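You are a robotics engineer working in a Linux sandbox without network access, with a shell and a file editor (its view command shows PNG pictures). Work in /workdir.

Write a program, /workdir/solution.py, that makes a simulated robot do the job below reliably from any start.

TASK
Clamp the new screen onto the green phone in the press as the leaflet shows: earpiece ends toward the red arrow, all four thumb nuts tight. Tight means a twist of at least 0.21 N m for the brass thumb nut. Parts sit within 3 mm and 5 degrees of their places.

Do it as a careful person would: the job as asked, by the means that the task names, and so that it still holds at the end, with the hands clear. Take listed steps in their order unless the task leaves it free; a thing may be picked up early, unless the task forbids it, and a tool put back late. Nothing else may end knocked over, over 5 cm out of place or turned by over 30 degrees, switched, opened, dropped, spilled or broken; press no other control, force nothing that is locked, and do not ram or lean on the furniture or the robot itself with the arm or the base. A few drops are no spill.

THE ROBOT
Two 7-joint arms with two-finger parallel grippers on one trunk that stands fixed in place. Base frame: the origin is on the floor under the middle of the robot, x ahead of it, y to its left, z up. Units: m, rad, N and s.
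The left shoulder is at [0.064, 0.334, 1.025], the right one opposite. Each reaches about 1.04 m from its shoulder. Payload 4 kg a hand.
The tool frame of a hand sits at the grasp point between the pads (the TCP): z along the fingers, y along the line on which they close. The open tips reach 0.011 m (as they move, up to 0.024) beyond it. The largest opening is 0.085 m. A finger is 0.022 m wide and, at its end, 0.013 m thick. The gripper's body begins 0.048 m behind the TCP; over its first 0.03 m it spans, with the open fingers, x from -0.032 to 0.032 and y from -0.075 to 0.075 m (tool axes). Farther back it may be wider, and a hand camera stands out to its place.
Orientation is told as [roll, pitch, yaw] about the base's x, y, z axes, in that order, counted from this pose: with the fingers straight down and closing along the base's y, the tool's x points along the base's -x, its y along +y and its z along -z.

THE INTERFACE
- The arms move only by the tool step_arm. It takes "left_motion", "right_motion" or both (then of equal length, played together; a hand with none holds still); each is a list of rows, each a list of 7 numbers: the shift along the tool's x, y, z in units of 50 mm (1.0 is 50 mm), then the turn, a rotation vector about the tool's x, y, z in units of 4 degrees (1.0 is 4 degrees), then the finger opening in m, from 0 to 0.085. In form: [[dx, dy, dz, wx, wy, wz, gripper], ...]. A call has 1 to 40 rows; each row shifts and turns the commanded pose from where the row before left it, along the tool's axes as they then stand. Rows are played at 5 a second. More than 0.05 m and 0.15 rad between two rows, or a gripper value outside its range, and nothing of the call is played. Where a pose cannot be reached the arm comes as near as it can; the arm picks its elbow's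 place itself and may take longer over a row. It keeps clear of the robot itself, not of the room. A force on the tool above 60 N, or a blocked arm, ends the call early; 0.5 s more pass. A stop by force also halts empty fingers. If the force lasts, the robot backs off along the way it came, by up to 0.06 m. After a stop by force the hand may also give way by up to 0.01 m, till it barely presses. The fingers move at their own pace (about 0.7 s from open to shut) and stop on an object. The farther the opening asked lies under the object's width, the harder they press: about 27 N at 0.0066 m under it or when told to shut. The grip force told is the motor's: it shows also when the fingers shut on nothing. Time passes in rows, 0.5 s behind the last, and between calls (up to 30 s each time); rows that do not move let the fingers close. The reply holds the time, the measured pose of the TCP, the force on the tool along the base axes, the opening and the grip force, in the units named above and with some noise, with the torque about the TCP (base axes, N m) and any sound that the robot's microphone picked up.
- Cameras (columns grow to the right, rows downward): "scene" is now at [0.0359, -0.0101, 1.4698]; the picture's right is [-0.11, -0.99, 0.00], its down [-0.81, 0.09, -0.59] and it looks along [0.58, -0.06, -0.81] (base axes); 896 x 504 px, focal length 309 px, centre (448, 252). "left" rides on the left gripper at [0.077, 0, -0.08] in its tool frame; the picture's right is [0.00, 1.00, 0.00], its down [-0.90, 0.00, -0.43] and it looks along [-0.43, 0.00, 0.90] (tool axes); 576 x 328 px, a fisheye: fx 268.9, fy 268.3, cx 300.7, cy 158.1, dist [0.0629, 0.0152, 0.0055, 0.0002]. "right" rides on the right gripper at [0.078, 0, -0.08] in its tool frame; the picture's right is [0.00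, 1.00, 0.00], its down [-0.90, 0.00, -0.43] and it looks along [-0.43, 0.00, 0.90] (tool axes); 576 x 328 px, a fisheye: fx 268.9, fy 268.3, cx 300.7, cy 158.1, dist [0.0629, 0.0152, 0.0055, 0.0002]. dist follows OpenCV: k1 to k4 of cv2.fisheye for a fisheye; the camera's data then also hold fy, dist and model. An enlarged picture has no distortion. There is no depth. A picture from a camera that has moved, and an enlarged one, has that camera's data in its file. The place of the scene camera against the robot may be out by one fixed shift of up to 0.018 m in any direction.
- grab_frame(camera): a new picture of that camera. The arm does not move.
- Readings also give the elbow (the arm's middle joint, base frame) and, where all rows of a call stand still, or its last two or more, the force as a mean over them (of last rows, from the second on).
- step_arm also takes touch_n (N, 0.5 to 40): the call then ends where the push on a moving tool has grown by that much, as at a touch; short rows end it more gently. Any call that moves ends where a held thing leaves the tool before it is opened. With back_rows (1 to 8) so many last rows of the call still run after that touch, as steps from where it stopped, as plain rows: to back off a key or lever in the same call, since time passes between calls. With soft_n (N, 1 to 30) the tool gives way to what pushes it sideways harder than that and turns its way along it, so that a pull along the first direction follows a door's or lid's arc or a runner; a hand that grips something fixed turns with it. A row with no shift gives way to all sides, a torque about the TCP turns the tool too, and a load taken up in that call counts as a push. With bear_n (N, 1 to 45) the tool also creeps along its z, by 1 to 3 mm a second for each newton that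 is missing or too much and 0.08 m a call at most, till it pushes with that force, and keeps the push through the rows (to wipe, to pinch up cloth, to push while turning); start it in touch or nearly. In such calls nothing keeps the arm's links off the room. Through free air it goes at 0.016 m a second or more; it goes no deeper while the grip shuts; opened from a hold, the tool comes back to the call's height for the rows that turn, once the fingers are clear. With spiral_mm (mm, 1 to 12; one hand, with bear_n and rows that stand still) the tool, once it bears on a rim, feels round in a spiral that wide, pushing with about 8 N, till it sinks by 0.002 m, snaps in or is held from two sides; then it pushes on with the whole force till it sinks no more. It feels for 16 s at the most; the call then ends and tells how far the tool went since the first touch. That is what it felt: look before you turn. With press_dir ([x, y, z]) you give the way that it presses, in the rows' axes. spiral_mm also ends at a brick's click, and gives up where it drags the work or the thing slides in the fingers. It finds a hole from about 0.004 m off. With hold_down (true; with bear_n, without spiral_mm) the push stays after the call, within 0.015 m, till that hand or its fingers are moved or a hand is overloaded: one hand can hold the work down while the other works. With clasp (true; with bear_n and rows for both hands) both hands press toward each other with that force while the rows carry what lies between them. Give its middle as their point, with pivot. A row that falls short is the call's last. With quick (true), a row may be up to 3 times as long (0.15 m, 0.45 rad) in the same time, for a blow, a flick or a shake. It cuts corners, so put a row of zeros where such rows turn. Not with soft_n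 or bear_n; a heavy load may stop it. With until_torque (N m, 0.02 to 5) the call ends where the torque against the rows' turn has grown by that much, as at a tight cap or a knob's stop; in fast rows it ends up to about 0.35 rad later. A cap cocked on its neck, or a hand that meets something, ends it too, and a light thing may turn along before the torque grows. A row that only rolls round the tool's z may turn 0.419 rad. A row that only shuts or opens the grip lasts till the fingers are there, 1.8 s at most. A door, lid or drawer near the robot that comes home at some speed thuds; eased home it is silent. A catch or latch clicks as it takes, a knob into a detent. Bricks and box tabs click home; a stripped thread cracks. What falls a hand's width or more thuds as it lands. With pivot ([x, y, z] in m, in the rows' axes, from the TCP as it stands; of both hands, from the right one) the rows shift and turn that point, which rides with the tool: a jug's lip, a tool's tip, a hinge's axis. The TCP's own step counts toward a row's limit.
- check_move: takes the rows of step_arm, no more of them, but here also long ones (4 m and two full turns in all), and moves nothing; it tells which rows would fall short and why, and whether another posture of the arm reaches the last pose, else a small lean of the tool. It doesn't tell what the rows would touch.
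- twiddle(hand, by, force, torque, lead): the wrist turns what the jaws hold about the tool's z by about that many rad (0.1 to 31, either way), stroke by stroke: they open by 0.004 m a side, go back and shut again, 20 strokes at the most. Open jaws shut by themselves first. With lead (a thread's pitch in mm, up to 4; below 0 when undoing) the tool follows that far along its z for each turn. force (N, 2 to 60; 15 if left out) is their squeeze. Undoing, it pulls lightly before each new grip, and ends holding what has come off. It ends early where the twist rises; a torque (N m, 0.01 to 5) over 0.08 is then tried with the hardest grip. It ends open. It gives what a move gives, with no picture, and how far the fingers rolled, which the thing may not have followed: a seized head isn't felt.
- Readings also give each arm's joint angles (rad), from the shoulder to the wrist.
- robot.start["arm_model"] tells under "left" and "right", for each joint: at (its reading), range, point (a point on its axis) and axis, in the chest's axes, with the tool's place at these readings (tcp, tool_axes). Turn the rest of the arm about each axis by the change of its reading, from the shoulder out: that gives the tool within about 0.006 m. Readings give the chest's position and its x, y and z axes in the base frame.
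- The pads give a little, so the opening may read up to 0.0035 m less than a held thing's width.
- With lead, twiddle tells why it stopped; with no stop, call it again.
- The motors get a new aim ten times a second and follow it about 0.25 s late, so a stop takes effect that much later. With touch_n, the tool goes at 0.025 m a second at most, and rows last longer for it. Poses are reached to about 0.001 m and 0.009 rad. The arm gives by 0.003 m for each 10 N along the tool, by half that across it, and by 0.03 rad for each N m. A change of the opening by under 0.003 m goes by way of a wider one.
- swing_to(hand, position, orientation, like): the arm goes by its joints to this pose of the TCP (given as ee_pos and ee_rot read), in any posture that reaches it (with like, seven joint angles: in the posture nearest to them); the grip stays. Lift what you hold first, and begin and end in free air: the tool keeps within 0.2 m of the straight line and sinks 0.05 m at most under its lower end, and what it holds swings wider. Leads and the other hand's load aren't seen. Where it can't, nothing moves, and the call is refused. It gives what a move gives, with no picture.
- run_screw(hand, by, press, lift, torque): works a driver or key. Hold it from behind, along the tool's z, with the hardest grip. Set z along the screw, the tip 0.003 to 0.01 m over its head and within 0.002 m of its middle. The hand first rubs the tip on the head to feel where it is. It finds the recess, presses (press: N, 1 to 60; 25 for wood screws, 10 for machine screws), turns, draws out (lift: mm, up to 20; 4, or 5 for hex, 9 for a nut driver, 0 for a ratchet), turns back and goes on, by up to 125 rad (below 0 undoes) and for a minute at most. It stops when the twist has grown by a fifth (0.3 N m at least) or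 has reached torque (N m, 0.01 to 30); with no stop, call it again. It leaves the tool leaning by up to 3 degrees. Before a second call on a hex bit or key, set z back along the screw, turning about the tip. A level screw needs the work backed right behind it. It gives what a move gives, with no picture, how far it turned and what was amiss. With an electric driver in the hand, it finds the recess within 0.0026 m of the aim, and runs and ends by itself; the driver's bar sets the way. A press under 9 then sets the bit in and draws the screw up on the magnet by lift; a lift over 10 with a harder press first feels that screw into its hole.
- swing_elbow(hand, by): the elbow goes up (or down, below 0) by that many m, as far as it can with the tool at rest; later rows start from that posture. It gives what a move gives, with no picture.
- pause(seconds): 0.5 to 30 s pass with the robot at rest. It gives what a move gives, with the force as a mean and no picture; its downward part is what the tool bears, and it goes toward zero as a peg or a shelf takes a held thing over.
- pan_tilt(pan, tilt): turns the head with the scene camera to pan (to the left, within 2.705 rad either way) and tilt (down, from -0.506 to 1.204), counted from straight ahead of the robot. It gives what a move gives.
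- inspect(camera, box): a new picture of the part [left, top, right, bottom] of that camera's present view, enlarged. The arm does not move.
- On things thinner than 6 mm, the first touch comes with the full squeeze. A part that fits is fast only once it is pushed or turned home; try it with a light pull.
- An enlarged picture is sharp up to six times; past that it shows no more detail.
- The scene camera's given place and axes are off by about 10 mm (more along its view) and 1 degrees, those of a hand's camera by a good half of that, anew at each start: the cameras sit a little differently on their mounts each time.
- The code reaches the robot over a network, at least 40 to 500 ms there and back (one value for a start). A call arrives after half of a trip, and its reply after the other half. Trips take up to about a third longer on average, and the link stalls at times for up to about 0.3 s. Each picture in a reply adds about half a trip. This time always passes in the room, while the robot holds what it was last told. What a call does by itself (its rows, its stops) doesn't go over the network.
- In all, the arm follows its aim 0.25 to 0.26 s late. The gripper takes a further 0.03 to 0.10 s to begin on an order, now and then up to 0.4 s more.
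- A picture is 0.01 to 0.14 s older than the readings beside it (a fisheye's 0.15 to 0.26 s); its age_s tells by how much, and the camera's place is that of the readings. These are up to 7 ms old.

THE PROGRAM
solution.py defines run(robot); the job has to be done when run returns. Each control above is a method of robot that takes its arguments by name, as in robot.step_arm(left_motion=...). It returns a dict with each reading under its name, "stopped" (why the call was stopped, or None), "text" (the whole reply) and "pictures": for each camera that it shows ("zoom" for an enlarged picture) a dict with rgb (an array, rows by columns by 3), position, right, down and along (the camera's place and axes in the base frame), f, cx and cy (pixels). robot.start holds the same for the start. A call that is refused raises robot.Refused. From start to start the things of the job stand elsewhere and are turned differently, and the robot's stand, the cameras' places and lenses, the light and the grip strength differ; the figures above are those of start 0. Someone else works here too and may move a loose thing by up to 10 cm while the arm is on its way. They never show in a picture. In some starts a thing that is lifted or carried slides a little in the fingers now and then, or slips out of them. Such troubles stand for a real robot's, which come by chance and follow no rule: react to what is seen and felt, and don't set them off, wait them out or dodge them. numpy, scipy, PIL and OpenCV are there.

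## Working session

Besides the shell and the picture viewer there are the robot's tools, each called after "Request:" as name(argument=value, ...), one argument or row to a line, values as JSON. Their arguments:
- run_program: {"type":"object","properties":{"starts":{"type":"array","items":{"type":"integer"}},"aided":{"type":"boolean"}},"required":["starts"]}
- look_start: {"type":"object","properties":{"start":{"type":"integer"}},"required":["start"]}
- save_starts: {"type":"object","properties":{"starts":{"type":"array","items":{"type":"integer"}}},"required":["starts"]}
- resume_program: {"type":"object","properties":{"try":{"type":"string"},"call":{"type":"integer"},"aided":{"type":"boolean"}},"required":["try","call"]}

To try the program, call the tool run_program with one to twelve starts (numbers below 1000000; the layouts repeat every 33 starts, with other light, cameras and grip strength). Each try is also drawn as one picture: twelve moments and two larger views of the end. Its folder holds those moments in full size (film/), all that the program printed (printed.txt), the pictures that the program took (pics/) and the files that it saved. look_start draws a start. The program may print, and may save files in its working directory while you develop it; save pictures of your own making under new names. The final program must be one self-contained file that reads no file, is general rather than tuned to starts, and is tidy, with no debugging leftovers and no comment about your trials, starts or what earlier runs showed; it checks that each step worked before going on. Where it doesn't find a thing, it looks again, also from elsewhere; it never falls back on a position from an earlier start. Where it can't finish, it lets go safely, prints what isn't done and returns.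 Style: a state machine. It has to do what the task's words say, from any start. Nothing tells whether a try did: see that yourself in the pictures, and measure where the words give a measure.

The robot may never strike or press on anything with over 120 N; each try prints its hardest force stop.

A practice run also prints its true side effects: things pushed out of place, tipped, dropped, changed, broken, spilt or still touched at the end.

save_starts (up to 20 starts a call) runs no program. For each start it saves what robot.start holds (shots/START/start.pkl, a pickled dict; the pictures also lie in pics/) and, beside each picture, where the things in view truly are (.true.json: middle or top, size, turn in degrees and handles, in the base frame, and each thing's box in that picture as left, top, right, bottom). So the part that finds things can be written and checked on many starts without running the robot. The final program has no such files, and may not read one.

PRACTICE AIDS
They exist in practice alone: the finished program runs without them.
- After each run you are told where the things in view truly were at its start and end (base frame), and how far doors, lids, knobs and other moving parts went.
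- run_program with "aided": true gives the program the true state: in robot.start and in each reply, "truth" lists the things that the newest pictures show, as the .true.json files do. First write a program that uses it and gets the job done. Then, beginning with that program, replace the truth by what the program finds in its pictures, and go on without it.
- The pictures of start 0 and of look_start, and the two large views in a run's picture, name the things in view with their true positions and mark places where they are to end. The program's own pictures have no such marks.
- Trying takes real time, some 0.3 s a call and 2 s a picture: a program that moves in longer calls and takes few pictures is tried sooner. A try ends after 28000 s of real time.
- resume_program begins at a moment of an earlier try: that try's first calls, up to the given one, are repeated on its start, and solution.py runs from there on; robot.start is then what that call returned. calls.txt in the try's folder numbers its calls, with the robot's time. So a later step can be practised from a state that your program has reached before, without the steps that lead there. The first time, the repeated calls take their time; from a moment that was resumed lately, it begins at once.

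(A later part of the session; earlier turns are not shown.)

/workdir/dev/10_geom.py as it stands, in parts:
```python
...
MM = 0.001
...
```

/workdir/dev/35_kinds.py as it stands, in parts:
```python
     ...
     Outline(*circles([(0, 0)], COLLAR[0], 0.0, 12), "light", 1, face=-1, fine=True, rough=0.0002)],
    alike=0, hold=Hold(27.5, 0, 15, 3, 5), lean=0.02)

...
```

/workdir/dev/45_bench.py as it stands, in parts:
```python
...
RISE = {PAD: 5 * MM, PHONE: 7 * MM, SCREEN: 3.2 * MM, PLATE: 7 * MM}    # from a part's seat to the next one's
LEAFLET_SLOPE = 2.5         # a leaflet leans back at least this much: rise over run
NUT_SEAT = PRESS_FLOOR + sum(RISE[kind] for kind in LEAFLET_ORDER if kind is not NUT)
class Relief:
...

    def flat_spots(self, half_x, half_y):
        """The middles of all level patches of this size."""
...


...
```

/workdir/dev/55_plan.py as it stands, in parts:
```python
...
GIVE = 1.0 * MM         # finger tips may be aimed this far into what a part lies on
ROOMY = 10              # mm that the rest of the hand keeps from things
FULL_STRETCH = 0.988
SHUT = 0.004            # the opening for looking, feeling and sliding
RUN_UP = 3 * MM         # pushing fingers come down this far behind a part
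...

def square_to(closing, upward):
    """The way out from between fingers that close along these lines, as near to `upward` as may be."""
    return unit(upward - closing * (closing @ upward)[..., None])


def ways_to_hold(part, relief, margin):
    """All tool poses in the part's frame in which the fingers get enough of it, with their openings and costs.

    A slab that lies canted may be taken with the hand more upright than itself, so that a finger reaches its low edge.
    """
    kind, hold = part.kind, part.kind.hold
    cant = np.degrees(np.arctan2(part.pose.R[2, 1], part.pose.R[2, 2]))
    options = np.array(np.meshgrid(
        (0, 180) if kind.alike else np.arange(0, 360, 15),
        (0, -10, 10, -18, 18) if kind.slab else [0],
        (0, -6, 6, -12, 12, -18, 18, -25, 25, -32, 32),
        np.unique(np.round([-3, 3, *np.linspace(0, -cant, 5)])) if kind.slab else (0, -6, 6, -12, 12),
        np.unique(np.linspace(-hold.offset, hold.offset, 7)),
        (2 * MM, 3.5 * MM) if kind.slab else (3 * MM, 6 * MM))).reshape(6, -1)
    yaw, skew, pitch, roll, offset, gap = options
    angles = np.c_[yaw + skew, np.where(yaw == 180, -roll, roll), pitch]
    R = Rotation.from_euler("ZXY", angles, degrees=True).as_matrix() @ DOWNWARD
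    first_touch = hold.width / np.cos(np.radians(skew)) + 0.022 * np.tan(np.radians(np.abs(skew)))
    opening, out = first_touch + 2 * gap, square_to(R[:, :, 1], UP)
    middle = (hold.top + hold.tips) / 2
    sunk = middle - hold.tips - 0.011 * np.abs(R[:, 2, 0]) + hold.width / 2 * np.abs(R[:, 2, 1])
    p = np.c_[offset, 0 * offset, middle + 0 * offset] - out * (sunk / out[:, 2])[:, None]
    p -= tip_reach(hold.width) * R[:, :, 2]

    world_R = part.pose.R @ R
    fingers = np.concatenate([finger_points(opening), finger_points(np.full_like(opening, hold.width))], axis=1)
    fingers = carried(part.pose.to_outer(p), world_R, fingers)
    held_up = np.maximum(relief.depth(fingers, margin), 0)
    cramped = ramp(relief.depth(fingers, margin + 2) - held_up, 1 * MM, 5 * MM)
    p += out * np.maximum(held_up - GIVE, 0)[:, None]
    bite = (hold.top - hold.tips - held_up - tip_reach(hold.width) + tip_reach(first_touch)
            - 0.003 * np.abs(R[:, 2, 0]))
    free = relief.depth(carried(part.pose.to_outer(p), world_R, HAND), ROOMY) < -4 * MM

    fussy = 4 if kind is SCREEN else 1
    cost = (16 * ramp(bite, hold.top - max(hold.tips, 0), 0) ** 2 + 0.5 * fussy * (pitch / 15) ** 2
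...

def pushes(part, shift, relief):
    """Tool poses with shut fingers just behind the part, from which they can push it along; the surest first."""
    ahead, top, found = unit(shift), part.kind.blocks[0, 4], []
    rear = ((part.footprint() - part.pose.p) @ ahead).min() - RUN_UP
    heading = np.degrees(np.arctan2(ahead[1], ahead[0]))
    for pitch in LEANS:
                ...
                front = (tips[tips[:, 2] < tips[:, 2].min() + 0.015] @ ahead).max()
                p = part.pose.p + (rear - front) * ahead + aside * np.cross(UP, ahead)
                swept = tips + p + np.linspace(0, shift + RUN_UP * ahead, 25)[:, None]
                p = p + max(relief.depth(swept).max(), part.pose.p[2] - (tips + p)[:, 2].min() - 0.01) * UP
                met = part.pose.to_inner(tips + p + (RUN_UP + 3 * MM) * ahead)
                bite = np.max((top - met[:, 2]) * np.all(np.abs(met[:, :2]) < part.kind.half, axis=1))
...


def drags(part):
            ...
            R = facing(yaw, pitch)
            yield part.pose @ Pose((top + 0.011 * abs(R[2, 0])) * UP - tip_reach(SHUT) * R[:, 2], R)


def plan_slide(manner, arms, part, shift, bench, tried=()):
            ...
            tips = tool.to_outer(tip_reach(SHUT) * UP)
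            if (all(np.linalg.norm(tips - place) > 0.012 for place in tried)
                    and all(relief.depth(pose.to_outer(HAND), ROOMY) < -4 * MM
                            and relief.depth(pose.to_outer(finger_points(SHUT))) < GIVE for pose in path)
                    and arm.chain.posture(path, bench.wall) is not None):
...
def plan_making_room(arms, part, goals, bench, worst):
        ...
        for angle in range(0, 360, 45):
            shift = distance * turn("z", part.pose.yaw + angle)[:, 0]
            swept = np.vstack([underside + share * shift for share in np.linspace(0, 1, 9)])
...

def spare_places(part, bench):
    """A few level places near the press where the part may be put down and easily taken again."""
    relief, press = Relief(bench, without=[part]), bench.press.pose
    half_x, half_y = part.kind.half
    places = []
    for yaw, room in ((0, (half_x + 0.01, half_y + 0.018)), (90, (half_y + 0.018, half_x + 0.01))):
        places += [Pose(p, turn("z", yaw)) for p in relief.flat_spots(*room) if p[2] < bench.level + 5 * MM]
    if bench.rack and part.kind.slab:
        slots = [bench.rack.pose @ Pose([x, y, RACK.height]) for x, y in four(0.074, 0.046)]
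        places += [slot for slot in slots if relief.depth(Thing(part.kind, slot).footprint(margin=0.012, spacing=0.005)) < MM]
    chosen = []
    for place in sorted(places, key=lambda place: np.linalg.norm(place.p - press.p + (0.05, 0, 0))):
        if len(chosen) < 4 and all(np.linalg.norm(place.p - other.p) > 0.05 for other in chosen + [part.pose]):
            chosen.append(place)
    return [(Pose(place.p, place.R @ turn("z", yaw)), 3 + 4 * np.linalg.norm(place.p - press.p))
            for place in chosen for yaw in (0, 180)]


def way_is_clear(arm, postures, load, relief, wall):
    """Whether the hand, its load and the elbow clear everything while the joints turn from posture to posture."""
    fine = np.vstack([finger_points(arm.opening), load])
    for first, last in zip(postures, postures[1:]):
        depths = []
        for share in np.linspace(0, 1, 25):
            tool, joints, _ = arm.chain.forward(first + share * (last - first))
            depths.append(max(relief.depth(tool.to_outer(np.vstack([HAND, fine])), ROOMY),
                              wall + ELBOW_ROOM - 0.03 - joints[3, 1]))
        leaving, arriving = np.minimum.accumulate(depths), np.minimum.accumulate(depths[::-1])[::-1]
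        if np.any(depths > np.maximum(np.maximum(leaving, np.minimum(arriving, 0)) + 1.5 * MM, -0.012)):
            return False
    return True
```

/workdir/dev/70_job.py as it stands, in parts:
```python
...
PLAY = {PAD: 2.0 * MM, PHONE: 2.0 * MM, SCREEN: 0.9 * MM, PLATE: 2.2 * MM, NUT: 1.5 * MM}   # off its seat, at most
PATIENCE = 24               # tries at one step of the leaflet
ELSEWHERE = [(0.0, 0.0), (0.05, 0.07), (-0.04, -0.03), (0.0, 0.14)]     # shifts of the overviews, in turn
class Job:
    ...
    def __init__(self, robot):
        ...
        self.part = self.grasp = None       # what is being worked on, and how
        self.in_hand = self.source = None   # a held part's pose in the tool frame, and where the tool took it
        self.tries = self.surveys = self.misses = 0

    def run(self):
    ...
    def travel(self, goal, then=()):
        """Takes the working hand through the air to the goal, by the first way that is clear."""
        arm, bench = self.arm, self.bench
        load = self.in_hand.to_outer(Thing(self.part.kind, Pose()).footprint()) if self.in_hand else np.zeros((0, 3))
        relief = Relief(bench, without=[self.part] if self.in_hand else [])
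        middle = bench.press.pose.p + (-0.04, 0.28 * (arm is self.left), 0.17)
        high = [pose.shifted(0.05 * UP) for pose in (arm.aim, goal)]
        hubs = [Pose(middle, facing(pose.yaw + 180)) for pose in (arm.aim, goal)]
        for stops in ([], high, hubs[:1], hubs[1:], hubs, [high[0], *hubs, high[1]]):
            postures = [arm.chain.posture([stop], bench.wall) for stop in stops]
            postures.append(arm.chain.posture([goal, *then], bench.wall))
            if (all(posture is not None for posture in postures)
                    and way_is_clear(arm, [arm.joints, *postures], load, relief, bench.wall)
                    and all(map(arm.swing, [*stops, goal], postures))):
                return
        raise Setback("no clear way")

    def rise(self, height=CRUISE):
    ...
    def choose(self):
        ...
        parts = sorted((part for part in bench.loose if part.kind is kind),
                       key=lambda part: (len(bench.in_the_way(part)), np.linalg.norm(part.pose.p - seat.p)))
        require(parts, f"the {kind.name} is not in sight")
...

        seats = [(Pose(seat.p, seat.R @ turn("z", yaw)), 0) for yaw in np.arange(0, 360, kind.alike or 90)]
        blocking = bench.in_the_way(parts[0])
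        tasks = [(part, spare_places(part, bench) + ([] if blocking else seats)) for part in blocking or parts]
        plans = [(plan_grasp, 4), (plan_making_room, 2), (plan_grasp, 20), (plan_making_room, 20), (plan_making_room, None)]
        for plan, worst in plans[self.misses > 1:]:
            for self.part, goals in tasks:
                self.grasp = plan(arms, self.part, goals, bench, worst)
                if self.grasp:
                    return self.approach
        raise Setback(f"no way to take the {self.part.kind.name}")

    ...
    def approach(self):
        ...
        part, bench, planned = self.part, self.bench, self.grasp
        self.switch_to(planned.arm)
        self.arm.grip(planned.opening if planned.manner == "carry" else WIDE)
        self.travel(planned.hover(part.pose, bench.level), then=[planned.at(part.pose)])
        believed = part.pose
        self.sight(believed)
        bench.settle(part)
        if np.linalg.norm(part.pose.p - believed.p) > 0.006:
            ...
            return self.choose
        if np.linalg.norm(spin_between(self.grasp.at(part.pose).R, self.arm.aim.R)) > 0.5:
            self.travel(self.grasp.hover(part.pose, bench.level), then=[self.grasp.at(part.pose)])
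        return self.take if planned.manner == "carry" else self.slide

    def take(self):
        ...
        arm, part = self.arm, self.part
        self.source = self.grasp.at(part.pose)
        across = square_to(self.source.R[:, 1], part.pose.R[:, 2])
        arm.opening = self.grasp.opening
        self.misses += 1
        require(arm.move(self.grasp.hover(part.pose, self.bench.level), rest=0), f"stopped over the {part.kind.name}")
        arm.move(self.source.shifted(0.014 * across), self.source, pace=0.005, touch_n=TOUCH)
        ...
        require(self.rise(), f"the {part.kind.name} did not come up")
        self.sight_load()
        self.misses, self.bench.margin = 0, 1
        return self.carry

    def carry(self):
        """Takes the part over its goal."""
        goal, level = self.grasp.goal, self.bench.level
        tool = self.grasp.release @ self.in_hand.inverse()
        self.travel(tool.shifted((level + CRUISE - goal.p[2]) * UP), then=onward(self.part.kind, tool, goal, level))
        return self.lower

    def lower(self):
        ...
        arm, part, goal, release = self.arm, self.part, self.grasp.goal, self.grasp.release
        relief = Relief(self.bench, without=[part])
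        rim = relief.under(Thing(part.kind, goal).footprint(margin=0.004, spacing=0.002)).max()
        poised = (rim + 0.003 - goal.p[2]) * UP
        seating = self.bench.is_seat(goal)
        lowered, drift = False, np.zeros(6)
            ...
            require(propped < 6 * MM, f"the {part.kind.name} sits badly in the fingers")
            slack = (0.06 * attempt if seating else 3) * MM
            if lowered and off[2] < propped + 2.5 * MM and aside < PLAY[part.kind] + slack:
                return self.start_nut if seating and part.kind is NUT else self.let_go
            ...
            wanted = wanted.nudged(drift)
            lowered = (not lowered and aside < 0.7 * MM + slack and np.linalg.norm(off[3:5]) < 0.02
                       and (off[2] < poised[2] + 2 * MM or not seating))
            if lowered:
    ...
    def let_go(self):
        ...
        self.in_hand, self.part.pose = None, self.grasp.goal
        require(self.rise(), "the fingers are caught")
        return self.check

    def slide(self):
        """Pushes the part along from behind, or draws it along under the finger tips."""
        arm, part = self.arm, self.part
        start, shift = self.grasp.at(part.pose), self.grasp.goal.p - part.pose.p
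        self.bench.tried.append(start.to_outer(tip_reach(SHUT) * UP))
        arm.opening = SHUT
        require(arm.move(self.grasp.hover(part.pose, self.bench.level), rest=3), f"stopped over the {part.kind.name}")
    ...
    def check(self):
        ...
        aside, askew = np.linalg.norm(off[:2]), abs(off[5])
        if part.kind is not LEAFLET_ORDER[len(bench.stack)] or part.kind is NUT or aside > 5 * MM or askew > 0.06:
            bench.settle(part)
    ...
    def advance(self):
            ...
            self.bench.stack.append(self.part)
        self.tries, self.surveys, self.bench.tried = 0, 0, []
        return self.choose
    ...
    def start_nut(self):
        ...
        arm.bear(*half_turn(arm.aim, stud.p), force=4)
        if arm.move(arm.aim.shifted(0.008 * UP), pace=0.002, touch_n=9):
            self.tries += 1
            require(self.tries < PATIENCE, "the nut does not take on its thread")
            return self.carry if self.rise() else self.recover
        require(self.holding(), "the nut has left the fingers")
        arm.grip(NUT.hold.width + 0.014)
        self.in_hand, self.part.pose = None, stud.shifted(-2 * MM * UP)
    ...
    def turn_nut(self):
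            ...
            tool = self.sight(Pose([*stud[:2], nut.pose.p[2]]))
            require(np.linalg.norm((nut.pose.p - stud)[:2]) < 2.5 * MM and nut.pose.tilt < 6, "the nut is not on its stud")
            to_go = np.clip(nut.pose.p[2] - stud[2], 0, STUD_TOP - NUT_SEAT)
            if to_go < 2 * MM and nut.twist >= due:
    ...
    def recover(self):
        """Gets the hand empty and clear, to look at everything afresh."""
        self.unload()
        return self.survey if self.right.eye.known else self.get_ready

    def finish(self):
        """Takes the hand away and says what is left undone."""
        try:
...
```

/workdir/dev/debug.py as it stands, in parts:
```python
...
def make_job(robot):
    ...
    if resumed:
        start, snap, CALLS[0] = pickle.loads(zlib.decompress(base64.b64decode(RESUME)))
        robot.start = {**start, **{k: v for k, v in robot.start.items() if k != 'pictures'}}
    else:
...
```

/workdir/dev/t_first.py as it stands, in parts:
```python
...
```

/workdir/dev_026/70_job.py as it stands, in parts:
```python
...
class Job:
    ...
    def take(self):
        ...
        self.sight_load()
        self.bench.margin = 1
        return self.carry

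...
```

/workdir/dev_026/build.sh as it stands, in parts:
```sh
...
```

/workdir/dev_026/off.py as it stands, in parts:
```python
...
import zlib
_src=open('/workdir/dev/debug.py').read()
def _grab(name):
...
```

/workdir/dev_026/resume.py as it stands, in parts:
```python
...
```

```bash
cd /workdir/dev && python3 - <<'EOF'
s=open('55_plan.py').read()
a=s.index('def square_to('); b=s.index('def pushes(')
new='''def square_to(closing, upward):
    """The way out from between fingers that close along these lines, as near to `upward` as may be."""
    return unit(upward - closing * (closing @ upward)[..., None])


def combinations(*ranges):
    return np.array(np.meshgrid(*ranges)).reshape(len(ranges), -1)


def tool_axes(yaw, roll, pitch):
    return Rotation.from_euler("ZXY", np.c_[yaw, roll, pitch], degrees=True).as_matrix() @ DOWNWARD


def flat_holds(part):
    """Tool poses in a slab's or the plate's frame, their openings and costs, and what they get of it when lifted.

    A slab that lies canted may be taken with the hand more upright than itself, so that a finger reaches its low edge.
    """
    kind, hold = part.kind, part.kind.hold
    cant = np.degrees(np.arctan2(part.pose.R[2, 1], part.pose.R[2, 2]))
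    yaw, skew, pitch, roll, offset, gap = combinations(
        (0, 180), (0, -10, 10, -18, 18) if kind.slab else [0], (0, -6, 6, -12, 12, -18, 18, -25, 25, -32, 32),
        np.unique(np.round([-3, 3, *np.linspace(0, -cant, 5)])) if kind.slab else (0, -6, 6, -12, 12),
        np.unique(np.linspace(-hold.offset, hold.offset, 7)), (2 * MM, 3.5 * MM) if kind.slab else (3 * MM, 6 * MM))
    R = tool_axes(yaw + skew, np.where(yaw == 180, -roll, roll), pitch)
    first_touch = hold.width / np.cos(np.radians(skew)) + 0.022 * np.tan(np.radians(np.abs(skew)))
    out, middle = square_to(R[:, :, 1], UP), (hold.top + hold.tips) / 2
    sunk = middle - hold.tips - 0.011 * np.abs(R[:, 2, 0]) + hold.width / 2 * np.abs(R[:, 2, 1])
    tips = np.c_[offset, 0 * offset, middle + 0 * offset] - out * (sunk / out[:, 2])[:, None]
    reach = hold.top - hold.tips - tip_reach(hold.width) + tip_reach(first_touch) - 0.003 * np.abs(R[:, 2, 0])
    fussy = 4 if kind is SCREEN else 1
    cost = (0.5 * fussy * (pitch / 15) ** 2 + 0.1 * np.abs(roll) + fussy * (skew / 8) ** 2
            + 0.5 * (offset / 0.02) ** 2 + 0.5 * (gap == gap.min()))
    return tips, R, first_touch + 2 * gap, cost, lambda lift: reach - np.linalg.norm(lift, axis=1)


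def nut_holds(nut):
    """The same for a nut, which is always taken across its knurl, from whichever side is up."""
    upward = nut.pose.R[2]
    level = np.degrees(np.arctan2(upward[1], upward[0])) if np.hypot(*upward[:2]) > 0.1 else -nut.pose.yaw
    options = combinations(np.arange(0, 360, 15) + level, (0, -8, 8), np.arange(-180, 180, 6), (7, 4, 11), (3, 6))
    options = options[:, tool_axes(*options[:3])[:, :, 2] @ upward < -np.cos(MOST_LEAN)]
    (_, roll, _, beyond, gap), R = options, tool_axes(*options[:3])
    tips = NUT_MIDDLE + R[:, :, 2] * beyond[:, None] * MM
    lean = np.arccos(np.minimum(-R[:, :, 2] @ upward, 1))
    cost = 3.5 * lean ** 2 + 0.1 * np.abs(roll) + 0.3 * (beyond != 7) + 0.5 * (gap == 3)

    def bite(lift):
        ridge = (np.outer(np.linspace(*KNURL[1:], 10), UP) - (tips + lift)[:, None]) @ R
        return np.ptp(KNURL[1:]) * np.mean(ramp(-ridge[..., 2], 0, 3 * MM) * (np.abs(ridge[..., 0]) < 0.011), axis=1)

    return tips, R, NUT.hold.width + 2 * gap * MM, cost, bite


def ways_to_hold(part, relief, bench, worst):
    """Those tool poses in the part's frame that have room and get enough of it, with their openings and costs."""
    hold = part.kind.hold
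    tips, R, opening, cost, bite = nut_holds(part) if part.kind is NUT else flat_holds(part)
    p, world_R = tips - tip_reach(hold.width) * R[:, :, 2], part.pose.R @ R
    out = square_to(R[:, :, 1], part.base.R[:, 2] @ part.pose.R)
    fingers = np.concatenate([finger_points(opening), finger_points(np.full_like(opening, hold.width))], axis=1)
    fingers = carried(part.pose.to_outer(p), world_R, fingers)
    held_up = np.maximum(relief.depth(fingers, bench.margin), 0)
    cramped = ramp(relief.depth(fingers, bench.margin + 2) - held_up, 1 * MM, 5 * MM)
    p += out * np.maximum(held_up - GIVE, 0)[:, None]
    world_p, bite = part.pose.to_outer(p), bite(out * held_up[:, None])
    cost += 16 * ramp(bite, hold.top - max(hold.tips, 0), 0) ** 2 + 1.5 * cramped
    for tool in bench.tried:
        cost += 2.5 * ((np.linalg.norm(world_p - tool.p, axis=1) < 0.02) & (np.sum(world_R * tool.R, axis=(1, 2)) > 2.88))
    good = (cost < worst) & (bite >= hold.least) & relief.admits(carried(world_p, world_R, HAND))
    return p[good], R[good], opening[good], cost[good]


def releases(kind, goal, R, seating):
    """The poses in which a part is let go at the goal from tools with these axes in its frame, and which will do.

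    The fingers close level then: a nut is turned about its axis to suit, and a canted slab is set on its low edge.
    """
    if kind is NUT:
        axes = goal.R @ spin(np.outer(np.arctan2(R[:, 0, 1], R[:, 1, 1]), UP))
        return np.tile(goal.p, (len(R), 1)), axes, (axes @ R)[:, 2, 2] < -np.cos(0.01 if seating else MOST_LEAN)
    cant = np.arctan(R[:, 2, 1] / R[:, 1, 1]) * kind.slab
    tipped = cant * (not seating)
    return (goal.p + np.outer(kind.half[1] * np.abs(np.sin(tipped)), UP), goal.R @ spin(np.outer(-tipped, (1, 0, 0))),
            np.abs(cant - tipped) < 0.06)


def half_turn(tool, about):
    """Tool poses along half a turn clockwise round the upright through a point."""
    return [Pose(about, turn("z", -angle)) @ tool.shifted(-about) for angle in range(0, 181, 6)]


def onward(kind, tool, goal, bench):
    """The tool poses that follow on one another once a part is over its goal."""
    return half_turn(tool, goal.p)[::15] if kind is NUT and bench.is_seat(goal) else [tool]


def unease(arm, p, R):
    """How awkward these tool poses are for the arm."""
    stretch = arm.chain.stretch(p + 0.05 * UP, R)
    possible = (stretch > LEAST_STRETCH) & (stretch < FULL_STRETCH) & (p[:, 1] * np.sign(arm.chain.shoulder[1]) > -0.33)
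    return np.where(possible, ramp(stretch, 0.96, 1.0) + ramp(stretch, 0.45, 0.39) + 0.1 * (1 - R[:, 0, 0]), np.inf)


def plan_grasp(arms, part, goals, bench, worst=np.inf, without=()):
    """The best grasp that takes the part to one of the goals, given as (pose, extra cost); or None."""
    kind, relief = part.kind, Relief(bench, without=[part, *without])
    covered = kind is not NUT and relief.depth(part.footprint(kind.blocks[0, 4], -3 * MM) + 1.5 * MM * UP) > 0
    p, R, opening, cost = ways_to_hold(part, relief, bench, worst)
    if covered or len(p) == 0:
        return None
    choices = []
    for goal, extra in goals:
        release_p, release_R, usable = releases(kind, goal, R, bench.is_seat(goal))
        ways = np.flatnonzero(usable)
        end_p, end_R = carried(release_p, release_R, p[:, None])[ways, 0], release_R[ways] @ R[ways]
        propped = relief.depth(carried(end_p, end_R, finger_points(opening[ways])))
        fits = (propped < 4.5 * MM) & relief.admits(carried(end_p, end_R, HAND))
        for arm in arms:
            other_hand = (arm.name == "left") * (1 if extra or kind in (PAD, PHONE) else 6)
            total = (np.where(fits, cost[ways] + extra + other_hand + 2 * ramp(propped, 2 * MM, 4.5 * MM) ** 2, np.inf)
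                     + unease(arm, part.pose.to_outer(p[ways]), part.pose.R @ R[ways]) + unease(arm, end_p, end_R))
            choices += [Grasp("carry", arm, Pose(p[i], R[i]), opening[i], goal, Pose(release_p[i], release_R[i]), price)
                        for price, i in sorted(zip(total, ways))[:12] if np.isfinite(price)]
    for grasp in sorted(choices, key=lambda grasp: grasp.cost):
        paths = ([grasp.hover(part.pose, bench.level), grasp.at(part.pose)],
                 [grasp.hover(grasp.release, bench.level), *onward(kind, grasp.at(grasp.release), grasp.goal, bench)])
        if all(grasp.arm.chain.posture(path, bench.wall) is not None for path in paths):
            return grasp
    return None


'''
s=s[:a]+new+s[b:]
s=s.replace('''ROOMY = 10              # mm that the rest of the hand keeps from things
FULL_STRETCH = 0.988
''','''LEAST_STRETCH, FULL_STRETCH = 0.39, 0.988
MOST_LEAN = np.radians(62)
''')
open('55_plan.py','w').write(s)
from ed import sub
sub('45_bench.py','''LEAFLET_SLOPE = 2.5 ''','''ROOMY = 10                  # mm that the hand, but for its fingers, keeps from things
LEAFLET_SLOPE = 2.5 ''')
sub('45_bench.py','''    def flat_spots(self''','''    def admits(self, points):
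        """Whether these points of a hand keep well clear of everything."""
        return self.depth(points, ROOMY) < -4 * MM

    def flat_spots(self''')
sub('55_plan.py','''    rear = ((part.footprint() - part.pose.p) @ ahead).min() - RUN_UP
''','''    base = part.base
    rear = ((part.footprint() - base.p) @ ahead).min() - RUN_UP
''')
sub('55_plan.py','p = part.pose.p + (rear - front)','p = base.p + (rear - front)')
sub('55_plan.py','relief.depth(swept).max(), part.pose.p[2] - (tips','relief.depth(swept).max(), base.p[2] - (tips')
sub('55_plan.py','met = part.pose.to_inner(','met = base.to_inner(')
sub('55_plan.py','yield part.pose @ Pose((top','yield part.base @ Pose((top')
sub('55_plan.py','''            if (all(np.linalg.norm(tips - place) > 0.012 for place in tried)
                    and all(relief.depth(pose.to_outer(HAND), ROOMY) < -4 * MM
''','''            if (all(np.linalg.norm(tips - other.to_outer(tip_reach(SHUT) * UP)) > 0.012 for other in tried)
                    and all(relief.admits(pose.to_outer(HAND))
''')
sub('55_plan.py','turn("z", part.pose.yaw + angle)','turn("z", part.base.yaw + angle)')
s=open('55_plan.py').read()
a=s.index('def spare_places('); b=s.index('def way_is_clear(')
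new='''def spare_places(part, bench):
    """A few level places near the press where the part may be put down and easily taken again."""
    relief, (half_x, half_y) = Relief(bench, without=[part]), part.kind.half
    places = []
    for yaw, room in ((0, (half_x + 0.01, half_y + 0.018)), (90, (half_y + 0.018, half_x + 0.01))):
        places += [Pose(p, turn("z", yaw)) for p in relief.flat_spots(*room) if p[2] < bench.level + 5 * MM]
    if bench.rack and part.kind.slab:
        slots = [bench.rack.pose @ Pose([x, y, RACK.height]) for x, y in four(0.074, 0.046)]
        places += [slot for slot in slots if relief.depth(Thing(part.kind, slot).footprint(0, 0.012, 0.005)) < MM]
    best = bench.press.pose.p + (-0.05, 0.2 * (part.kind is NUT and part.pose.tilt > 45), 0)
    chosen = []
    for place in sorted(places, key=lambda place: np.linalg.norm(place.p - best)):
        if len(chosen) < 4 and all(np.linalg.norm(place.p - other.p) > 0.05 for other in chosen + [part.pose]):
            chosen.append(place)
    return chosen


def spare_goals(arms, part, bench):
    """Where and how the part may be put down on its way, as (pose, extra cost).

    An upturned nut is righted by two quarter turns: onto its rim, in such a way that it can be taken on from there.
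    """
    goals = []
    for rank, place in enumerate(spare_places(part, bench)):
        extra = 3 + 4 * np.linalg.norm(place.p - bench.press.pose.p)
        if part.kind is not NUT:
            goals += [(Pose(place.p, place.R @ turn("z", yaw)), extra) for yaw in (0, 180)]
            continue
        upright, on_rim, upturned = (
            [(nut_pose(place.p + height * UP, yaw, tip), extra + price) for yaw in range(0, 360, 45)]
            for tip, height, price in ((0, NUT_MIDDLE[2], 0), (-90, KNURL[0], 5), (180, KNURL[2] - NUT_MIDDLE[2], 11)))
        goals += upright
        if part.pose.tilt > 45 and rank < 2:
            goals += upturned + [goal for goal in on_rim
                                 if plan_grasp(arms[:1], Thing(NUT, goal[0]), upright, bench, 4, without=[part])]
    return goals


'''
open('55_plan.py','w').write(s[:a]+new+s[b:])
sub('35_kinds.py','hold=Hold(27.5, 0, 15, 3, 5)','hold=Hold(27.5, 0, 15, 6, 4.5)')

# job
f='70_job.py'
sub(f,'''        self.in_hand = self.source = None   # a held part's pose in the tool frame, and where the tool took it
        self.tries = self.surveys = self.misses = 0
''','''        self.source = None                  # where the tool takes it
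        self.in_hand = None                 # a held part's pose in the tool frame
        self.tries = self.surveys = 0
''')
sub(f,'''        """Takes the working hand through the air to the goal, by the first way that is clear."""
''','''        """Takes the working hand through the air to the goal, by the first way that is clear.

        Close to the wall it goes in straight lines, feeling for it.
        """
''')
sub(f,'''        middle = bench.press.pose.p + (-0.04, 0.28 * (arm is self.left), 0.17)
        high = [pose.shifted(0.05 * UP) for pose in (arm.aim, goal)]
        hubs = [Pose(middle, facing(pose.yaw + 180)) for pose in (arm.aim, goal)]
        for stops in ([], high, hubs[:1], hubs[1:], hubs, [high[0], *hubs, high[1]]):
            postures = [arm.chain.posture([stop], bench.wall) for stop in stops]
            postures.append(arm.chain.posture([goal, *then], bench.wall))
            if (all(posture is not None for posture in postures)
                    and way_is_clear(arm, [arm.joints, *postures], load, relief, bench.wall)
                    and all(map(arm.swing, [*stops, goal], postures))):
                return
        raise Setback("no clear way")
''','''        points = np.vstack([HAND, finger_points(arm.opening), load])
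        leave, arrive = (max(bench.wall + 0.02 - pose.to_outer(points)[:, 1].min(), 0) for pose in (arm.aim, goal))
        if leave:
            arm.move(arm.aim.shifted((0, leave, 0)), pace=0.005, touch_n=8)
        near = goal.shifted((0, arrive, 0))
        middle = bench.press.pose.p + (-0.04, 0.28 * (arm is self.left), 0.17)
        high = [pose.shifted(0.05 * UP) for pose in (arm.aim, near)]
        hubs = [Pose(middle, facing(pose.yaw + 180)) for pose in (arm.aim, near)]
        for stops in ([], high, hubs[:1], hubs[1:], hubs, [high[0], *hubs, high[1]]):
            postures = [arm.chain.posture([stop], bench.wall) for stop in stops]
            postures.append(arm.chain.posture([near, *then], bench.wall))
            if (all(posture is not None for posture in postures)
                    and way_is_clear(arm, [arm.joints, *postures], load, relief, bench.wall)
                    and all(map(arm.swing, [*stops, near], postures))):
                require(not arrive or arm.move(goal, pace=0.005, touch_n=TOUCH), "the hand met the wall")
                return
        raise Setback("no clear way")
''')
sub(f,'''                       key=lambda part: (len(bench.in_the_way(part)), np.linalg.norm(part.pose.p - seat.p)))''',
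'''                       key=lambda part: (len(bench.in_the_way(part)), part.pose.tilt > 45,
                                         np.linalg.norm(part.pose.p - seat.p)))''')
sub(f,'np.arange(0, 360, kind.alike or 90)]','np.arange(0, 360, kind.alike or 45)]')
sub(f,'''        tasks = [(part, spare_places(part, bench) + ([] if blocking else seats)) for part in blocking or parts]
        plans = [(plan_grasp, 4), (plan_making_room, 2), (plan_grasp, 20), (plan_making_room, 20), (plan_making_room, None)]
        for plan, worst in plans[self.misses > 1:]:
            for self.part, goals in tasks:
                self.grasp = plan(arms, self.part, goals, bench, worst)
                if self.grasp:
                    return self.approach
''','''        goals = {}
        for plan, worst in PLANS:
            for self.part in blocking or parts:
                if self.part not in goals:
                    goals[self.part] = spare_goals(arms, self.part, bench) + ([] if blocking else seats)
                self.grasp = plan(arms, self.part, goals[self.part], bench, worst)
                if self.grasp:
                    return self.approach
''')
sub(f,'''PATIENCE = 24 ''','''PLANS = [(plan_grasp, 4), (plan_making_room, 2), (plan_grasp, 20), (plan_making_room, 20), (plan_making_room, None)]
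PATIENCE = 24 ''')
sub(f,'''        self.switch_to(planned.arm)
        self.arm.grip(planned.opening if planned.manner == "carry" else WIDE)
        self.travel(planned.hover(part.pose, bench.level), then=[planned.at(part.pose)])
        believed = part.pose
        self.sight(believed)
''','''        believed, self.source = part.pose, planned.at(part.pose)
        self.switch_to(planned.arm)
        self.arm.grip(planned.opening if planned.manner == "carry" else WIDE)
        self.travel(planned.hover(believed, bench.level), then=[self.source])
        self.sight(believed, nut_poses(believed.to_outer(NUT_MIDDLE)) if part.kind is NUT else ())
''')
sub(f,'''        if np.linalg.norm(spin_between(self.grasp.at(part.pose).R, self.arm.aim.R)) > 0.5:
            self.travel(self.grasp.hover(part.pose, bench.level), then=[self.grasp.at(part.pose)])
''','''        self.source = self.grasp.at(part.pose)
        if np.linalg.norm(spin_between(self.source.R, self.arm.aim.R)) > 0.5:
            self.travel(self.grasp.hover(part.pose, bench.level), then=[self.source])
''')
sub(f,'''        self.source = self.grasp.at(part.pose)
        across = square_to(self.source.R[:, 1], part.pose.R[:, 2])
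        arm.opening = self.grasp.opening
        self.misses += 1
''','''        across = square_to(self.source.R[:, 1], part.base.R[:, 2])
        arm.opening = self.grasp.opening
''')
sub(f,'''        self.sight_load()
        self.misses, self.bench.margin = 0, 1
''','''        self.sight_load()
        self.bench.margin = 1
''')
sub(f,'''        goal, level = self.grasp.goal, self.bench.level
        tool = self.grasp.release @ self.in_hand.inverse()
        self.travel(tool.shifted((level + CRUISE - goal.p[2]) * UP), then=onward(self.part.kind, tool, goal, level))
''','''        kind, goal = self.part.kind, self.grasp.goal
        tool = self.grasp.release @ self.in_hand.inverse()
        lift = self.bench.level + CRUISE - Thing(kind, goal).base.p[2]
        self.travel(tool.shifted(lift * UP), then=onward(kind, tool, goal, self.bench))
''')
sub(f,'''        relief = Relief(self.bench, without=[part])
        rim = relief.under(Thing(part.kind, goal).footprint(margin=0.004, spacing=0.002)).max()
        poised = (rim + 0.003 - goal.p[2]) * UP
''','''        relief = Relief(self.bench, without=[part])
        rim = relief.depth(Thing(part.kind, goal).footprint(margin=0.004, spacing=0.002), 0)
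''')
sub(f,'''            slack = (0.06 * attempt if seating else 3) * MM
''','''            poised, slack = (max(rim, propped) + 3 * MM) * UP, (0.06 * attempt if seating else 3) * MM
''')
sub(f,'np.linalg.norm(off[3:5]) < 0.02\n','np.linalg.norm(off[3:5]) < (0.02 if seating else 0.06)\n')
sub(f,'''        require(self.rise(), "the fingers are caught")
        return self.check

''','''        require(self.rise(), "the fingers are caught")
        return self.choose if self.part.kind is NUT else self.check

''')
sub(f,'''        start, shift = self.grasp.at(part.pose), self.grasp.goal.p - part.pose.p
        self.bench.tried.append(start.to_outer(tip_reach(SHUT) * UP))
''','''        start, shift = self.grasp.at(part.pose), self.grasp.goal.p - part.pose.p
        self.bench.tried.append(start)
''')
sub(f,'''        self.misses, self.bench.margin = 0, 1
        return self.check if''','''        self.bench.margin = 1
        return self.check if''')
sub(f,'len(bench.stack)] or part.kind is NUT or aside','len(bench.stack)] or aside')
sub(f,'''        if arm.move(arm.aim.shifted(0.008 * UP), pace=0.002, touch_n=9):
            self.tries += 1
            require(self.tries < PATIENCE, "the nut does not take on its thread")
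            return self.carry if self.rise() else self.recover
        require(self.holding(), "the nut has left the fingers")
''','''        if arm.move(arm.aim.shifted(0.008 * UP), pace=0.002, touch_n=9) and self.rise() and self.holding():
            self.tries += 1
            require(self.tries < PATIENCE, "the nut does not take on its thread")
            return self.carry
''')
sub(f,'''            require(np.linalg.norm((nut.pose.p - stud)[:2]) < 2.5 * MM and nut.pose.tilt < 6, "the nut is not on its stud")
''','''            if np.linalg.norm((nut.pose.p - stud)[:2]) > 2.5 * MM or nut.pose.tilt > 6:
                require(self.rise() and nut in self.bench.loose, "a nut is not on its stud")
                return self.choose
''')
sub(f,'''        self.unload()
        return self.survey if''','''        self.unload()
        if self.source:
            self.bench.tried.append(self.source)
            self.source = None
        return self.survey if''')
sub(f,'''        self.tries, self.surveys, self.bench.tried = 0, 0, []''','''        self.tries, self.surveys, self.source, self.bench.tried = 0, 0, None, []''')
EOF
cat > t_nutplan.py <<'EOF'
from off import *
import time
def world(g,pose):
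    t=g.at(pose); z=t.R[:,2]
    return 'lean %.0f az %.0f camup %d tip %s'%(np.degrees(np.arccos(-z[2])),np.degrees(np.arctan2(z[1],z[0])),t.R[2,0]>0,t.to_outer([0,0,tip_reach(0.0275)])*1e3)
for run in sys.argv[1:]:
    snaps=pickle.load(open('/workdir/runs/'+run+'/snaps.pkl','rb'))
    c=min(k for k,s in snaps.items() if len(s['stack'])==5)
    j=job_at(run,c); b=j.bench
    nut=b.loose[-1]; b.loose=[nut]; nut.pose=nut_pose(nut.base.p+0.005*UP,20,180)
    for k in range(4):
        t=time.time()
        try: j.choose()
        except Setback as e: print(run,e); break
        g=j.grasp
        print(run,'tilt %.0f'%nut.pose.tilt,nut.base.p*1e3,g.manner,g.arm.name,'c%.1f'%g.cost,world(g,nut.pose),'->',world(g,g.release or g.goal),'%.1fs'%(time.time()-t),flush=True)
        if b.is_seat(g.goal): break
        nut.pose=g.goal
EOF
python3 t_nutplan.py 027_start19 027_start3 027_start14 027_start12
```

```text
027_start19 tilt 180 [ 558.08 -359.68  740.  ] carry right c11.8 lean 42 az -155 camup 0 tip [ 551.41 -362.79  746.32] -> lean 48 az -45 camup 1 tip [579.07  35.93 749.1 ] 10.9s
027_start19 tilt 90 [580.    35.   742.91] carry right c4.7 lean 30 az 135 camup 0 tip [577.53  37.47 750.4 ] -> lean 60 az -0 camup 1 tip [586.06 -10.   749.61] 10.2s
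027_start19 tilt 0 [580.   -10.   742.91] carry right c0.0 lean 0 az 0 camup 0 tip [580.   -10.   746.11] -> lean 0 az 163 camup 0 tip [ 635.78 -116.69  791.76] 4.1s
027_start3 tilt 180 [ 493.94 -435.33  740.16] carry right c11.8 lean 42 az 175 camup 0 tip [ 486.61 -434.69  746.51] -> lean 48 az -0 camup 1 tip [528.65 -15.   749.68] 12.7s
027_start3 tilt 90 [530.   -15.   743.49] carry right c4.8 lean 30 az 180 camup 0 tip [526.5  -15.   750.98] -> lean 60 az -0 camup 1 tip [536.06 -65.   750.19] 10.9s
027_start3 tilt 0 [530.   -65.   743.49] carry right c0.0 lean 0 az 0 camup 0 tip [530.   -65.   746.69] -> lean 0 az 140 camup 0 tip [ 585.91 -167.12  791.95] 5.1s
027_start14 tilt 180 [ 384.89 -362.65  739.42] carry right c11.8 lean 42 az 175 camup 0 tip [ 377.56 -362.01  745.73] -> lean 48 az -0 camup 1 tip [478.69  35.   748.56] 13.1s
027_start14 tilt 90 [480.    35.   742.37] carry right c4.6 lean 30 az 180 camup 0 tip [476.5   35.   749.86] -> lean 60 az -0 camup 1 tip [486.06 -15.   749.07] 10.8s
027_start14 tilt 0 [480.   -15.   742.37] carry right c0.0 lean 0 az 0 camup 0 tip [480.   -15.   745.57] -> lean 0 az 117 camup 1 tip [ 536.24 -116.83  791.17] 4.4s
027_start12 tilt 180 [ 533.97 -305.57  740.3 ] carry right c11.8 lean 42 az 160 camup 0 tip [ 527.05 -303.05  746.62] -> lean 48 az -45 camup 1 tip [579.06  35.94 749.44] 12.0s
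027_start12 tilt 90 [580.    35.   743.25] carry right c4.7 lean 30 az 135 camup 0 tip [577.53  37.47 750.73] -> lean 60 az -0 camup 1 tip [586.06 -10.   749.95] 10.8s
027_start12 tilt 0 [580.   -10.   743.25] carry right c0.0 lean 0 az 0 camup 0 tip [580.   -10.   746.45] -> lean 0 az 128 camup 1 tip [ 635.74 -116.78  792.06] 3.8s
```

```bash
cd /workdir/dev && python3 - <<'EOF'
from ed import sub
sub('55_plan.py','''    cost += 16 * ramp(bite, hold.top - max(hold.tips, 0), 0) ** 2 + 1.5 * cramped
''','''    hand = relief.depth(carried(world_p, world_R, HAND), ROOMY)
    cost += 16 * ramp(bite, hold.top - max(hold.tips, 0), 0) ** 2 + 1.5 * cramped + ramp(hand, -15 * MM, -4 * MM)
''')
sub('55_plan.py','(bite >= hold.least) & relief.admits(carried(world_p, world_R, HAND))','(bite >= hold.least) & (hand < -4 * MM)')
sub('debug.py','''        start, snap, CALLS[0] = pickle.loads(zlib.decompress(base64.b64decode(RESUME)))
''','''        start, snap, CALLS[0] = min(pickle.loads(zlib.decompress(base64.b64decode(RESUME))),
            key=lambda r: sum(np.linalg.norm(r[1]['arms'][n][0] - robot.start[n + '_ee_pos']) for n in ('left', 'right')))
''')
open('resume.py','w').write('''"""usage: resume.py RUN:CALL[:ORIG] ...  -> writes dev/_resume.py"""
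import sys,pickle,zlib,base64,os
out=[]
for a in sys.argv[1:]:
    d,c,*o=a.split(':'); c=int(c); d='/workdir/runs/'+d
    snaps=pickle.load(open(d+'/snaps.pkl','rb')); print(list(snaps))
    start=pickle.load(open('/workdir/runs/'+o[0]+'/start.pkl' if o else d+'/start.pkl','rb'))
    out.append((start,snaps[c],c))
open('/workdir/dev/_resume.py','w').write('\\nRESUME=%r\\n'%base64.b64encode(zlib.compress(pickle.dumps(out))))
''')
EOF
python3 t_nutplan.py 027_start19 ; python3 t_first.py 027_start0 027_start3 027_start14 027_start17 | cut -c1-330; for r in 3 14 19; do python3 t_choose.py 027_start$r; done
```

```text
027_start19 tilt 180 [ 558.08 -359.68  740.  ] carry right c12.0 lean 36 az 175 camup 0 tip [ 551.64 -359.12  745.42] -> lean 54 az -45 camup 1 tip [579.7  35.3 750. ] 10.0s
027_start19 tilt 90 [580.    35.   742.91] carry right c4.7 lean 30 az 135 camup 0 tip [577.53  37.47 750.4 ] -> lean 60 az -0 camup 1 tip [586.06 -10.   749.61] 11.4s
027_start19 tilt 0 [580.   -10.   742.91] carry right c0.0 lean 0 az 0 camup 0 tip [580.   -10.   746.11] -> lean 0 az 163 camup 0 tip [ 635.78 -116.69  791.76] 4.6s
027_start0 9  pad[1 e.8 z1.4 t2/0 y0] pad[1 e1.5 z.3 t16/16 y-0] ph[.99 e.6 z-.3 t9/10 y-1] s[1 e.8 z.2 t14/14 y0] pl[.94 e.4 z.1 t0/0 y-0] n[.95 e.8 z.6 t0/0] n[.92 e.1 z.6 t0/0] n[.97 e.7 z.5 t0/0] n[.94 e.9 z.6 t0/0]
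027_start3 9  pad[1 e.9 z.6 t5/6 y-0] pad[1 e.9 z.1 t9/8 y0] ph[1 e.5 z1.1 t0/0 y-0] s[1 e1.5 z.6 t6/6 y0] pl[.88 e.9 z.7 t0/0 y1] n[.95 e.9 z.7 t0/0] n[.96 e1.0 z.7 t0/0] n[.87 e.8 z.7 t0/0] n[.96 e1.4 z.7 t0/0]
027_start14 9  pad[1 e1.1 z.1 t7/7 y0] pad[1 e1.2 z-.6 t11/12 y-1] ph[.98 e.2 z.5 t10/11 y1] s[1 e1.0 z-.6 t2/2 y0] pl[.88 e.8 z-.3 t0/0 y-0] n[.88 e.9 z-.0 t1/0] n[.90 e.9 z-.0 t1/0] n[.92 e.7 z-.1 t1/0] n[.92 e1.0 z-.1 t0/0]
027_start17 9  pad[1 e.7 z.5 t6/6 y-0] pad[1 e.4 z1.1 t1/0 y-0] ph[1 e1.0 z.8 t0/0 y-0] s[1 e1.2 z1.2 t8/8 y-1] pl[.97 e.5 z.6 t0/0 y0] n[.93 e.6 z.6 t0/0] n[.91 e.7 z.6 t0/0] n[.91 e.7 z.6 t0/0] n[.90 e.5 z.6 t0/0]
027_start3 33 pad tilt 5 [618.04  35.68 748.98] carry r c0.0 y-0 p0 r0.0 x0,0 z-1.5 o66 goal [ 529.92 -215.12  752.15] 3.5s
027_start3 52 phone tilt 0 [460.87 -81.27 751.64] carry r c0.0 y180 p0 r0.0 x0,0 z1.5 o66 goal [ 529.92 -215.12  757.15] 2.6s
027_start3 69 screen tilt 6 [ 676.92 -136.13  747.02] carry r c0.4 y180 p0 r-2.0 x-8,0 z-3.0 o63 goal [ 530.48 -214.9   764.15] 2.3s
027_start3 86 pad tilt 8 [448.79  47.09 749.61] carry r c0.0 y-0 p0 r0.0 x-0,0 z-1.0 o66 goal [ 529.92 -215.12  767.35] 2.8s
027_start3 103 plate tilt 0 [ 635.56 -442.24  740.65] carry r c0.1 y180 p0 r0.0 x0,0 z11.2 o30 goal [ 529.92 -215.12  772.35] 1.6s
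027_start3 120 nut tilt 1 [ 399.67 -243.75  740.24] carry r c0.0 y180 p0 r0.0 x0,0 z3.6 o40 goal [ 585.91 -167.12  788.75] 4.6s
027_start3 164 nut tilt 0 [ 394.42 -241.22  740.19] carry r c0.0 y180 p0 r0.0 x0,0 z3.6 o40 goal [ 473.92 -263.13  788.75] 4.1s
027_start3 198 nut tilt 0 [ 494.03 -435.6   740.16] carry r c0.0 y-180 p0 r0.0 x0,0 z3.6 o40 goal [ 585.92 -263.12  788.75] 4.7s
027_start3 230 nut tilt 1 [ 503.1  -518.01  740.22] carry r c3.8 y-90 p-12 r0.0 x0,-1 z3.8 o40 goal [ 480.   -305.    740.15] 1.9s
027_start14 33 pad tilt 7 [445.69  40.6  750.63] carry r c0.1 y180 p0 r0.0 x0,-0 z-0.7 o66 goal [ 480.25 -164.84  751.37] 3.4s
027_start14 50 phone tilt 10 [361.65 -99.76 748.02] carry r c0.1 y180 p0 r0.0 x0,0 z1.5 o66 goal [ 480.25 -164.84  756.37] 2.7s
027_start14 69 screen tilt 2 [596.65 -51.02 750.62] carry r c0.1 y180 p0 r0.0 x0,0 z-2.0 o63 goal [ 480.15 -165.32  763.37] 2.1s
027_start14 88 pad tilt 11 [604.23  86.21 749.92] carry r c0.1 y180 p6 r0.0 x0,0 z-0.4 o66 goal [ 480.25 -164.84  766.57] 2.5s
027_start14 105 plate tilt 0 [ 506.53 -335.15  739.76] carry r c0.1 y180 p0 r0.0 x0,0 z11.2 o30 goal [ 480.25 -164.84  771.57] 1.5s
027_start14 122 nut tilt 1 [ 650.22 -153.45  739.49] carry r c0.2 y-45 p0 r0.0 x0,0 z3.6 o40 goal [ 536.24 -116.83  787.97] 3.9s
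027_start14 150 nut tilt 0 [ 384.83 -362.63  739.42] carry r c0.0 y180 p0 r0.0 x0,0 z3.6 o40 goal [ 424.26 -212.85  787.97] 4.6s
027_start14 180 nut tilt 1 [ 624.02 -212.1   739.54] carry r c0.0 y180 p0 r0.0 x0,0 z3.6 o40 goal [ 536.26 -212.83  787.97] 3.7s
027_start14 212 nut tilt 1 [ 349.74 -448.49  739.46] carry r c3.9 y-105 p-12 r0.0 x-0,-1 z3.8 o40 goal [ 430.   -255.    739.37] 1.5s
027_start19 33 pad tilt 7 [694.66  48.54 751.86] carry r c0.1 y180 p6 r0.0 x0,0 z-0.4 o66 goal [ 579.85 -164.77  751.96] 3.1s
027_start19 50 phone tilt 14 [466.06 -58.32 750.44] carry r c0.1 y180 p0 r0.0 x0,0 z1.5 o66 goal [ 579.85 -164.77  756.96] 2.4s
027_start19 69 screen tilt 0 [677.23 -48.   750.98] carry r c0.2 y180 p0 r0.0 x0,-0 z-1.0 o63 goal [ 580.43 -164.99  763.96] 1.8s
027_start19 86 pad tilt 5 [502.15  96.27 746.06] carry r c0.4 y-0 p0 r0.0 x16,0 z-1.4 o66 goal [ 579.85 -164.77  767.16] 1.7s
027_start19 103 plate tilt 0 [ 694.63 -325.13  740.19] carry r c0.1 y-0 p0 r0.0 x0,0 z11.2 o30 goal [ 579.85 -164.77  772.16] 1.3s
027_start19 120 nut tilt 1 [ 713.6  -178.3   740.11] carry r c0.2 y-30 p0 r0.0 x0,0 z3.6 o40 goal [ 635.78 -116.69  788.56] 2.8s
027_start19 202 nut tilt 1 [ 557.74 -358.99  740.04] carry r c0.0 y180 p0 r0.0 x0,0 z3.6 o40 goal [ 523.92 -212.85  788.56] 3.8s
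027_start19 232 nut tilt 1 [ 491.56 -418.47  740.14] carry r c0.1 y-120 p0 r0.0 x0,0 z3.6 o40 goal [ 635.92 -212.69  788.56] 2.6sTraceback (most recent call last):
  File "/workdir/dev/t_choose.py", line 13, in <module>
    print(run,min(cs),j.part.kind.name,'tilt %.0f'%j.part.pose.tilt,j.part.pose.p*1e3,r,'%.1fs'%(time.time()-t),flush=True)
                      ^^^^^^^^^^^
AttributeError: 'NoneType' object has no attribute 'kind'
```

```bash
cd /workdir/dev && python3 resume.py 027_start19:136 027_start3:230 027_start14:212 && ./build.sh debug.py _resume.py
```

```text
[33, 50, 69, 86, 103, 120, 136, 155, 170, 202, 232, 262, 270, 289, 308, 323, 342, 361, 376, 395, 414, 425, 436, 447]
[33, 52, 69, 86, 103, 120, 136, 164, 198, 230, 239, 247, 255, 263, 271, 279, 287, 295, 303, 311, 319]
[33, 50, 69, 88, 105, 122, 150, 180, 212, 239, 257, 275, 293, 311, 329, 347, 365, 383, 397, 415]
1999 solution.py
```

Request:
resume_program(
  try="027_start19",
  call=136,
  aided=true,
)

```text
start 19: the program crashed; ended at 304 s after 0 calls; force stops 0; side effects: none; picture: runs/029_start19/film.png
truly, at the start (base frame, m): orange rubber pad middle [0.502, 0.097, 0.748], turned -160.0 degrees; screenless green phone middle [0.465, -0.059, 0.755], turned -151.0 degrees; white-edged new screen middle [0.678, -0.048, 0.752], turned 65.0 degrees; orange rubber pad middle [0.695, 0.048, 0.753], turned -46.0 degrees; clear press plate middle [0.695, -0.325, 0.757], turned -174.0 degrees; brass thumb nut middle [0.714, -0.179, 0.747], turned 171.0 degrees; brass thumb nut middle [0.492, -0.419, 0.747], turned 55.0 degrees; brass thumb nut middle [0.558, -0.359, 0.747], turned -11.0 degrees; brass thumb nut middle [0.446, -0.214, 0.747], turned 102.0 degrees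; flip phone middle [0.5, 0.245, 0.748], turned -86.0 degrees; travel charger middle [0.619, 0.244, 0.748], turned -96.0 degrees
truly, at the end (base frame, m): orange rubber pad middle [0.58, -0.165, 0.769], turned -90.0 degrees; screenless green phone middle [0.58, -0.165, 0.761], turned -90.0 degrees; white-edged new screen middle [0.58, -0.165, 0.765], turned -90.0 degrees; orange rubber pad middle [0.58, -0.165, 0.754], turned -90.0 degrees; clear press plate middle [0.58, -0.166, 0.789], turned -90.0 degrees; brass thumb nut middle [0.701, -0.187, 0.747], turned 174.0 degrees; brass thumb nut middle [0.492, -0.419, 0.747], turned 55.0 degrees; brass thumb nut middle [0.558, -0.359, 0.747], turned -11.0 degrees; brass thumb nut middle [0.446, -0.214, 0.747], turned 102.0 degrees; mailer right front ear middle [0.461, 0.43, 0.741], turned to -0.0 degrees (shut 90.0, open 0.0); flip phone middle [0.5, 0.245, 0.748], turned -86.0 degrees; mailer right inner wall middle [0.545, 0.358, 0.741], turned to 0.0 degrees (shut 90.0, open 0.0); mailer right wall top middle [0.545, 0.39, 0.741], turned to 0.0 degrees (shut 90.0, open 0.0); mailer right outer wall middle [0.545, 0.422, 0.741], turned to -0.0 degrees (shut 90.0, open 0.0); mailer front wall middle [0.46, 0.545, 0.741], turned to 0.0 degrees (shut 90.0, open 0.0); mailer middle [0.545, 0.545, 0.741], turned -90.0 degrees
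truly, parts that move: mailer right front ear turns from 90 (shut) to 0 (open) degrees: -0 at the start, -0 to -0 on the way, -0 at the end; mailer right inner wall turns from 90 (shut) to 0 (open) degrees: 0 at the start, 0 to 0 on the way, 0 at the end; mailer right wall top turns from 90 (shut) to 0 (open) degrees: 0 at the start, 0 to 0 on the way, 0 at the end; mailer right outer wall turns from 90 (shut) to 0 (open) degrees: -0 at the start, -0 to -0 on the way, -0 at the end; mailer front wall turns from 90 (shut) to 0 (open) degrees: 0 at the start, 0 to 0 on the way, 0 at the end
Traceback (most recent call last):
  File "solution.py", line 1989, in run
    job = make_job(robot)
  File "solution.py", line 1975, in make_job
    start, snap, CALLS[0] = min(pickle.loads(zlib.decompress(base64.b64decode(RESUME))),
                            ~~~^^^^^^^^^^^^^^^^^^^^^^^^^^^^^^^^^^^^^^^^^^^^^^^^^^^^^^^^^
  File "solution.py", line 1976, in <lambda>
    key=lambda r: sum(np.linalg.norm(r[1]['arms'][n][0] - robot.start[n + '_ee_pos']) for n in ('left', 'right')))
                  ~~~^^^^^^^^^^^^^^^^^^^^^^^^^^^^^^^^^^^^^^^^^^^^^^^^^^^^^^^^^^^^^^^^^^^^^^^^^^^^^^^^^^^^^^^^^^^^
  File "solution.py", line 1976, in <genexpr>
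    key=lambda r: sum(np.linalg.norm(r[1]['arms'][n][0] - robot.start[n + '_ee_pos']) for n in ('left', 'right')))
                                                          ~~~~~~~~~~~^^^^^^^^^^^^^^^
KeyError: 'left_ee_pos'
```

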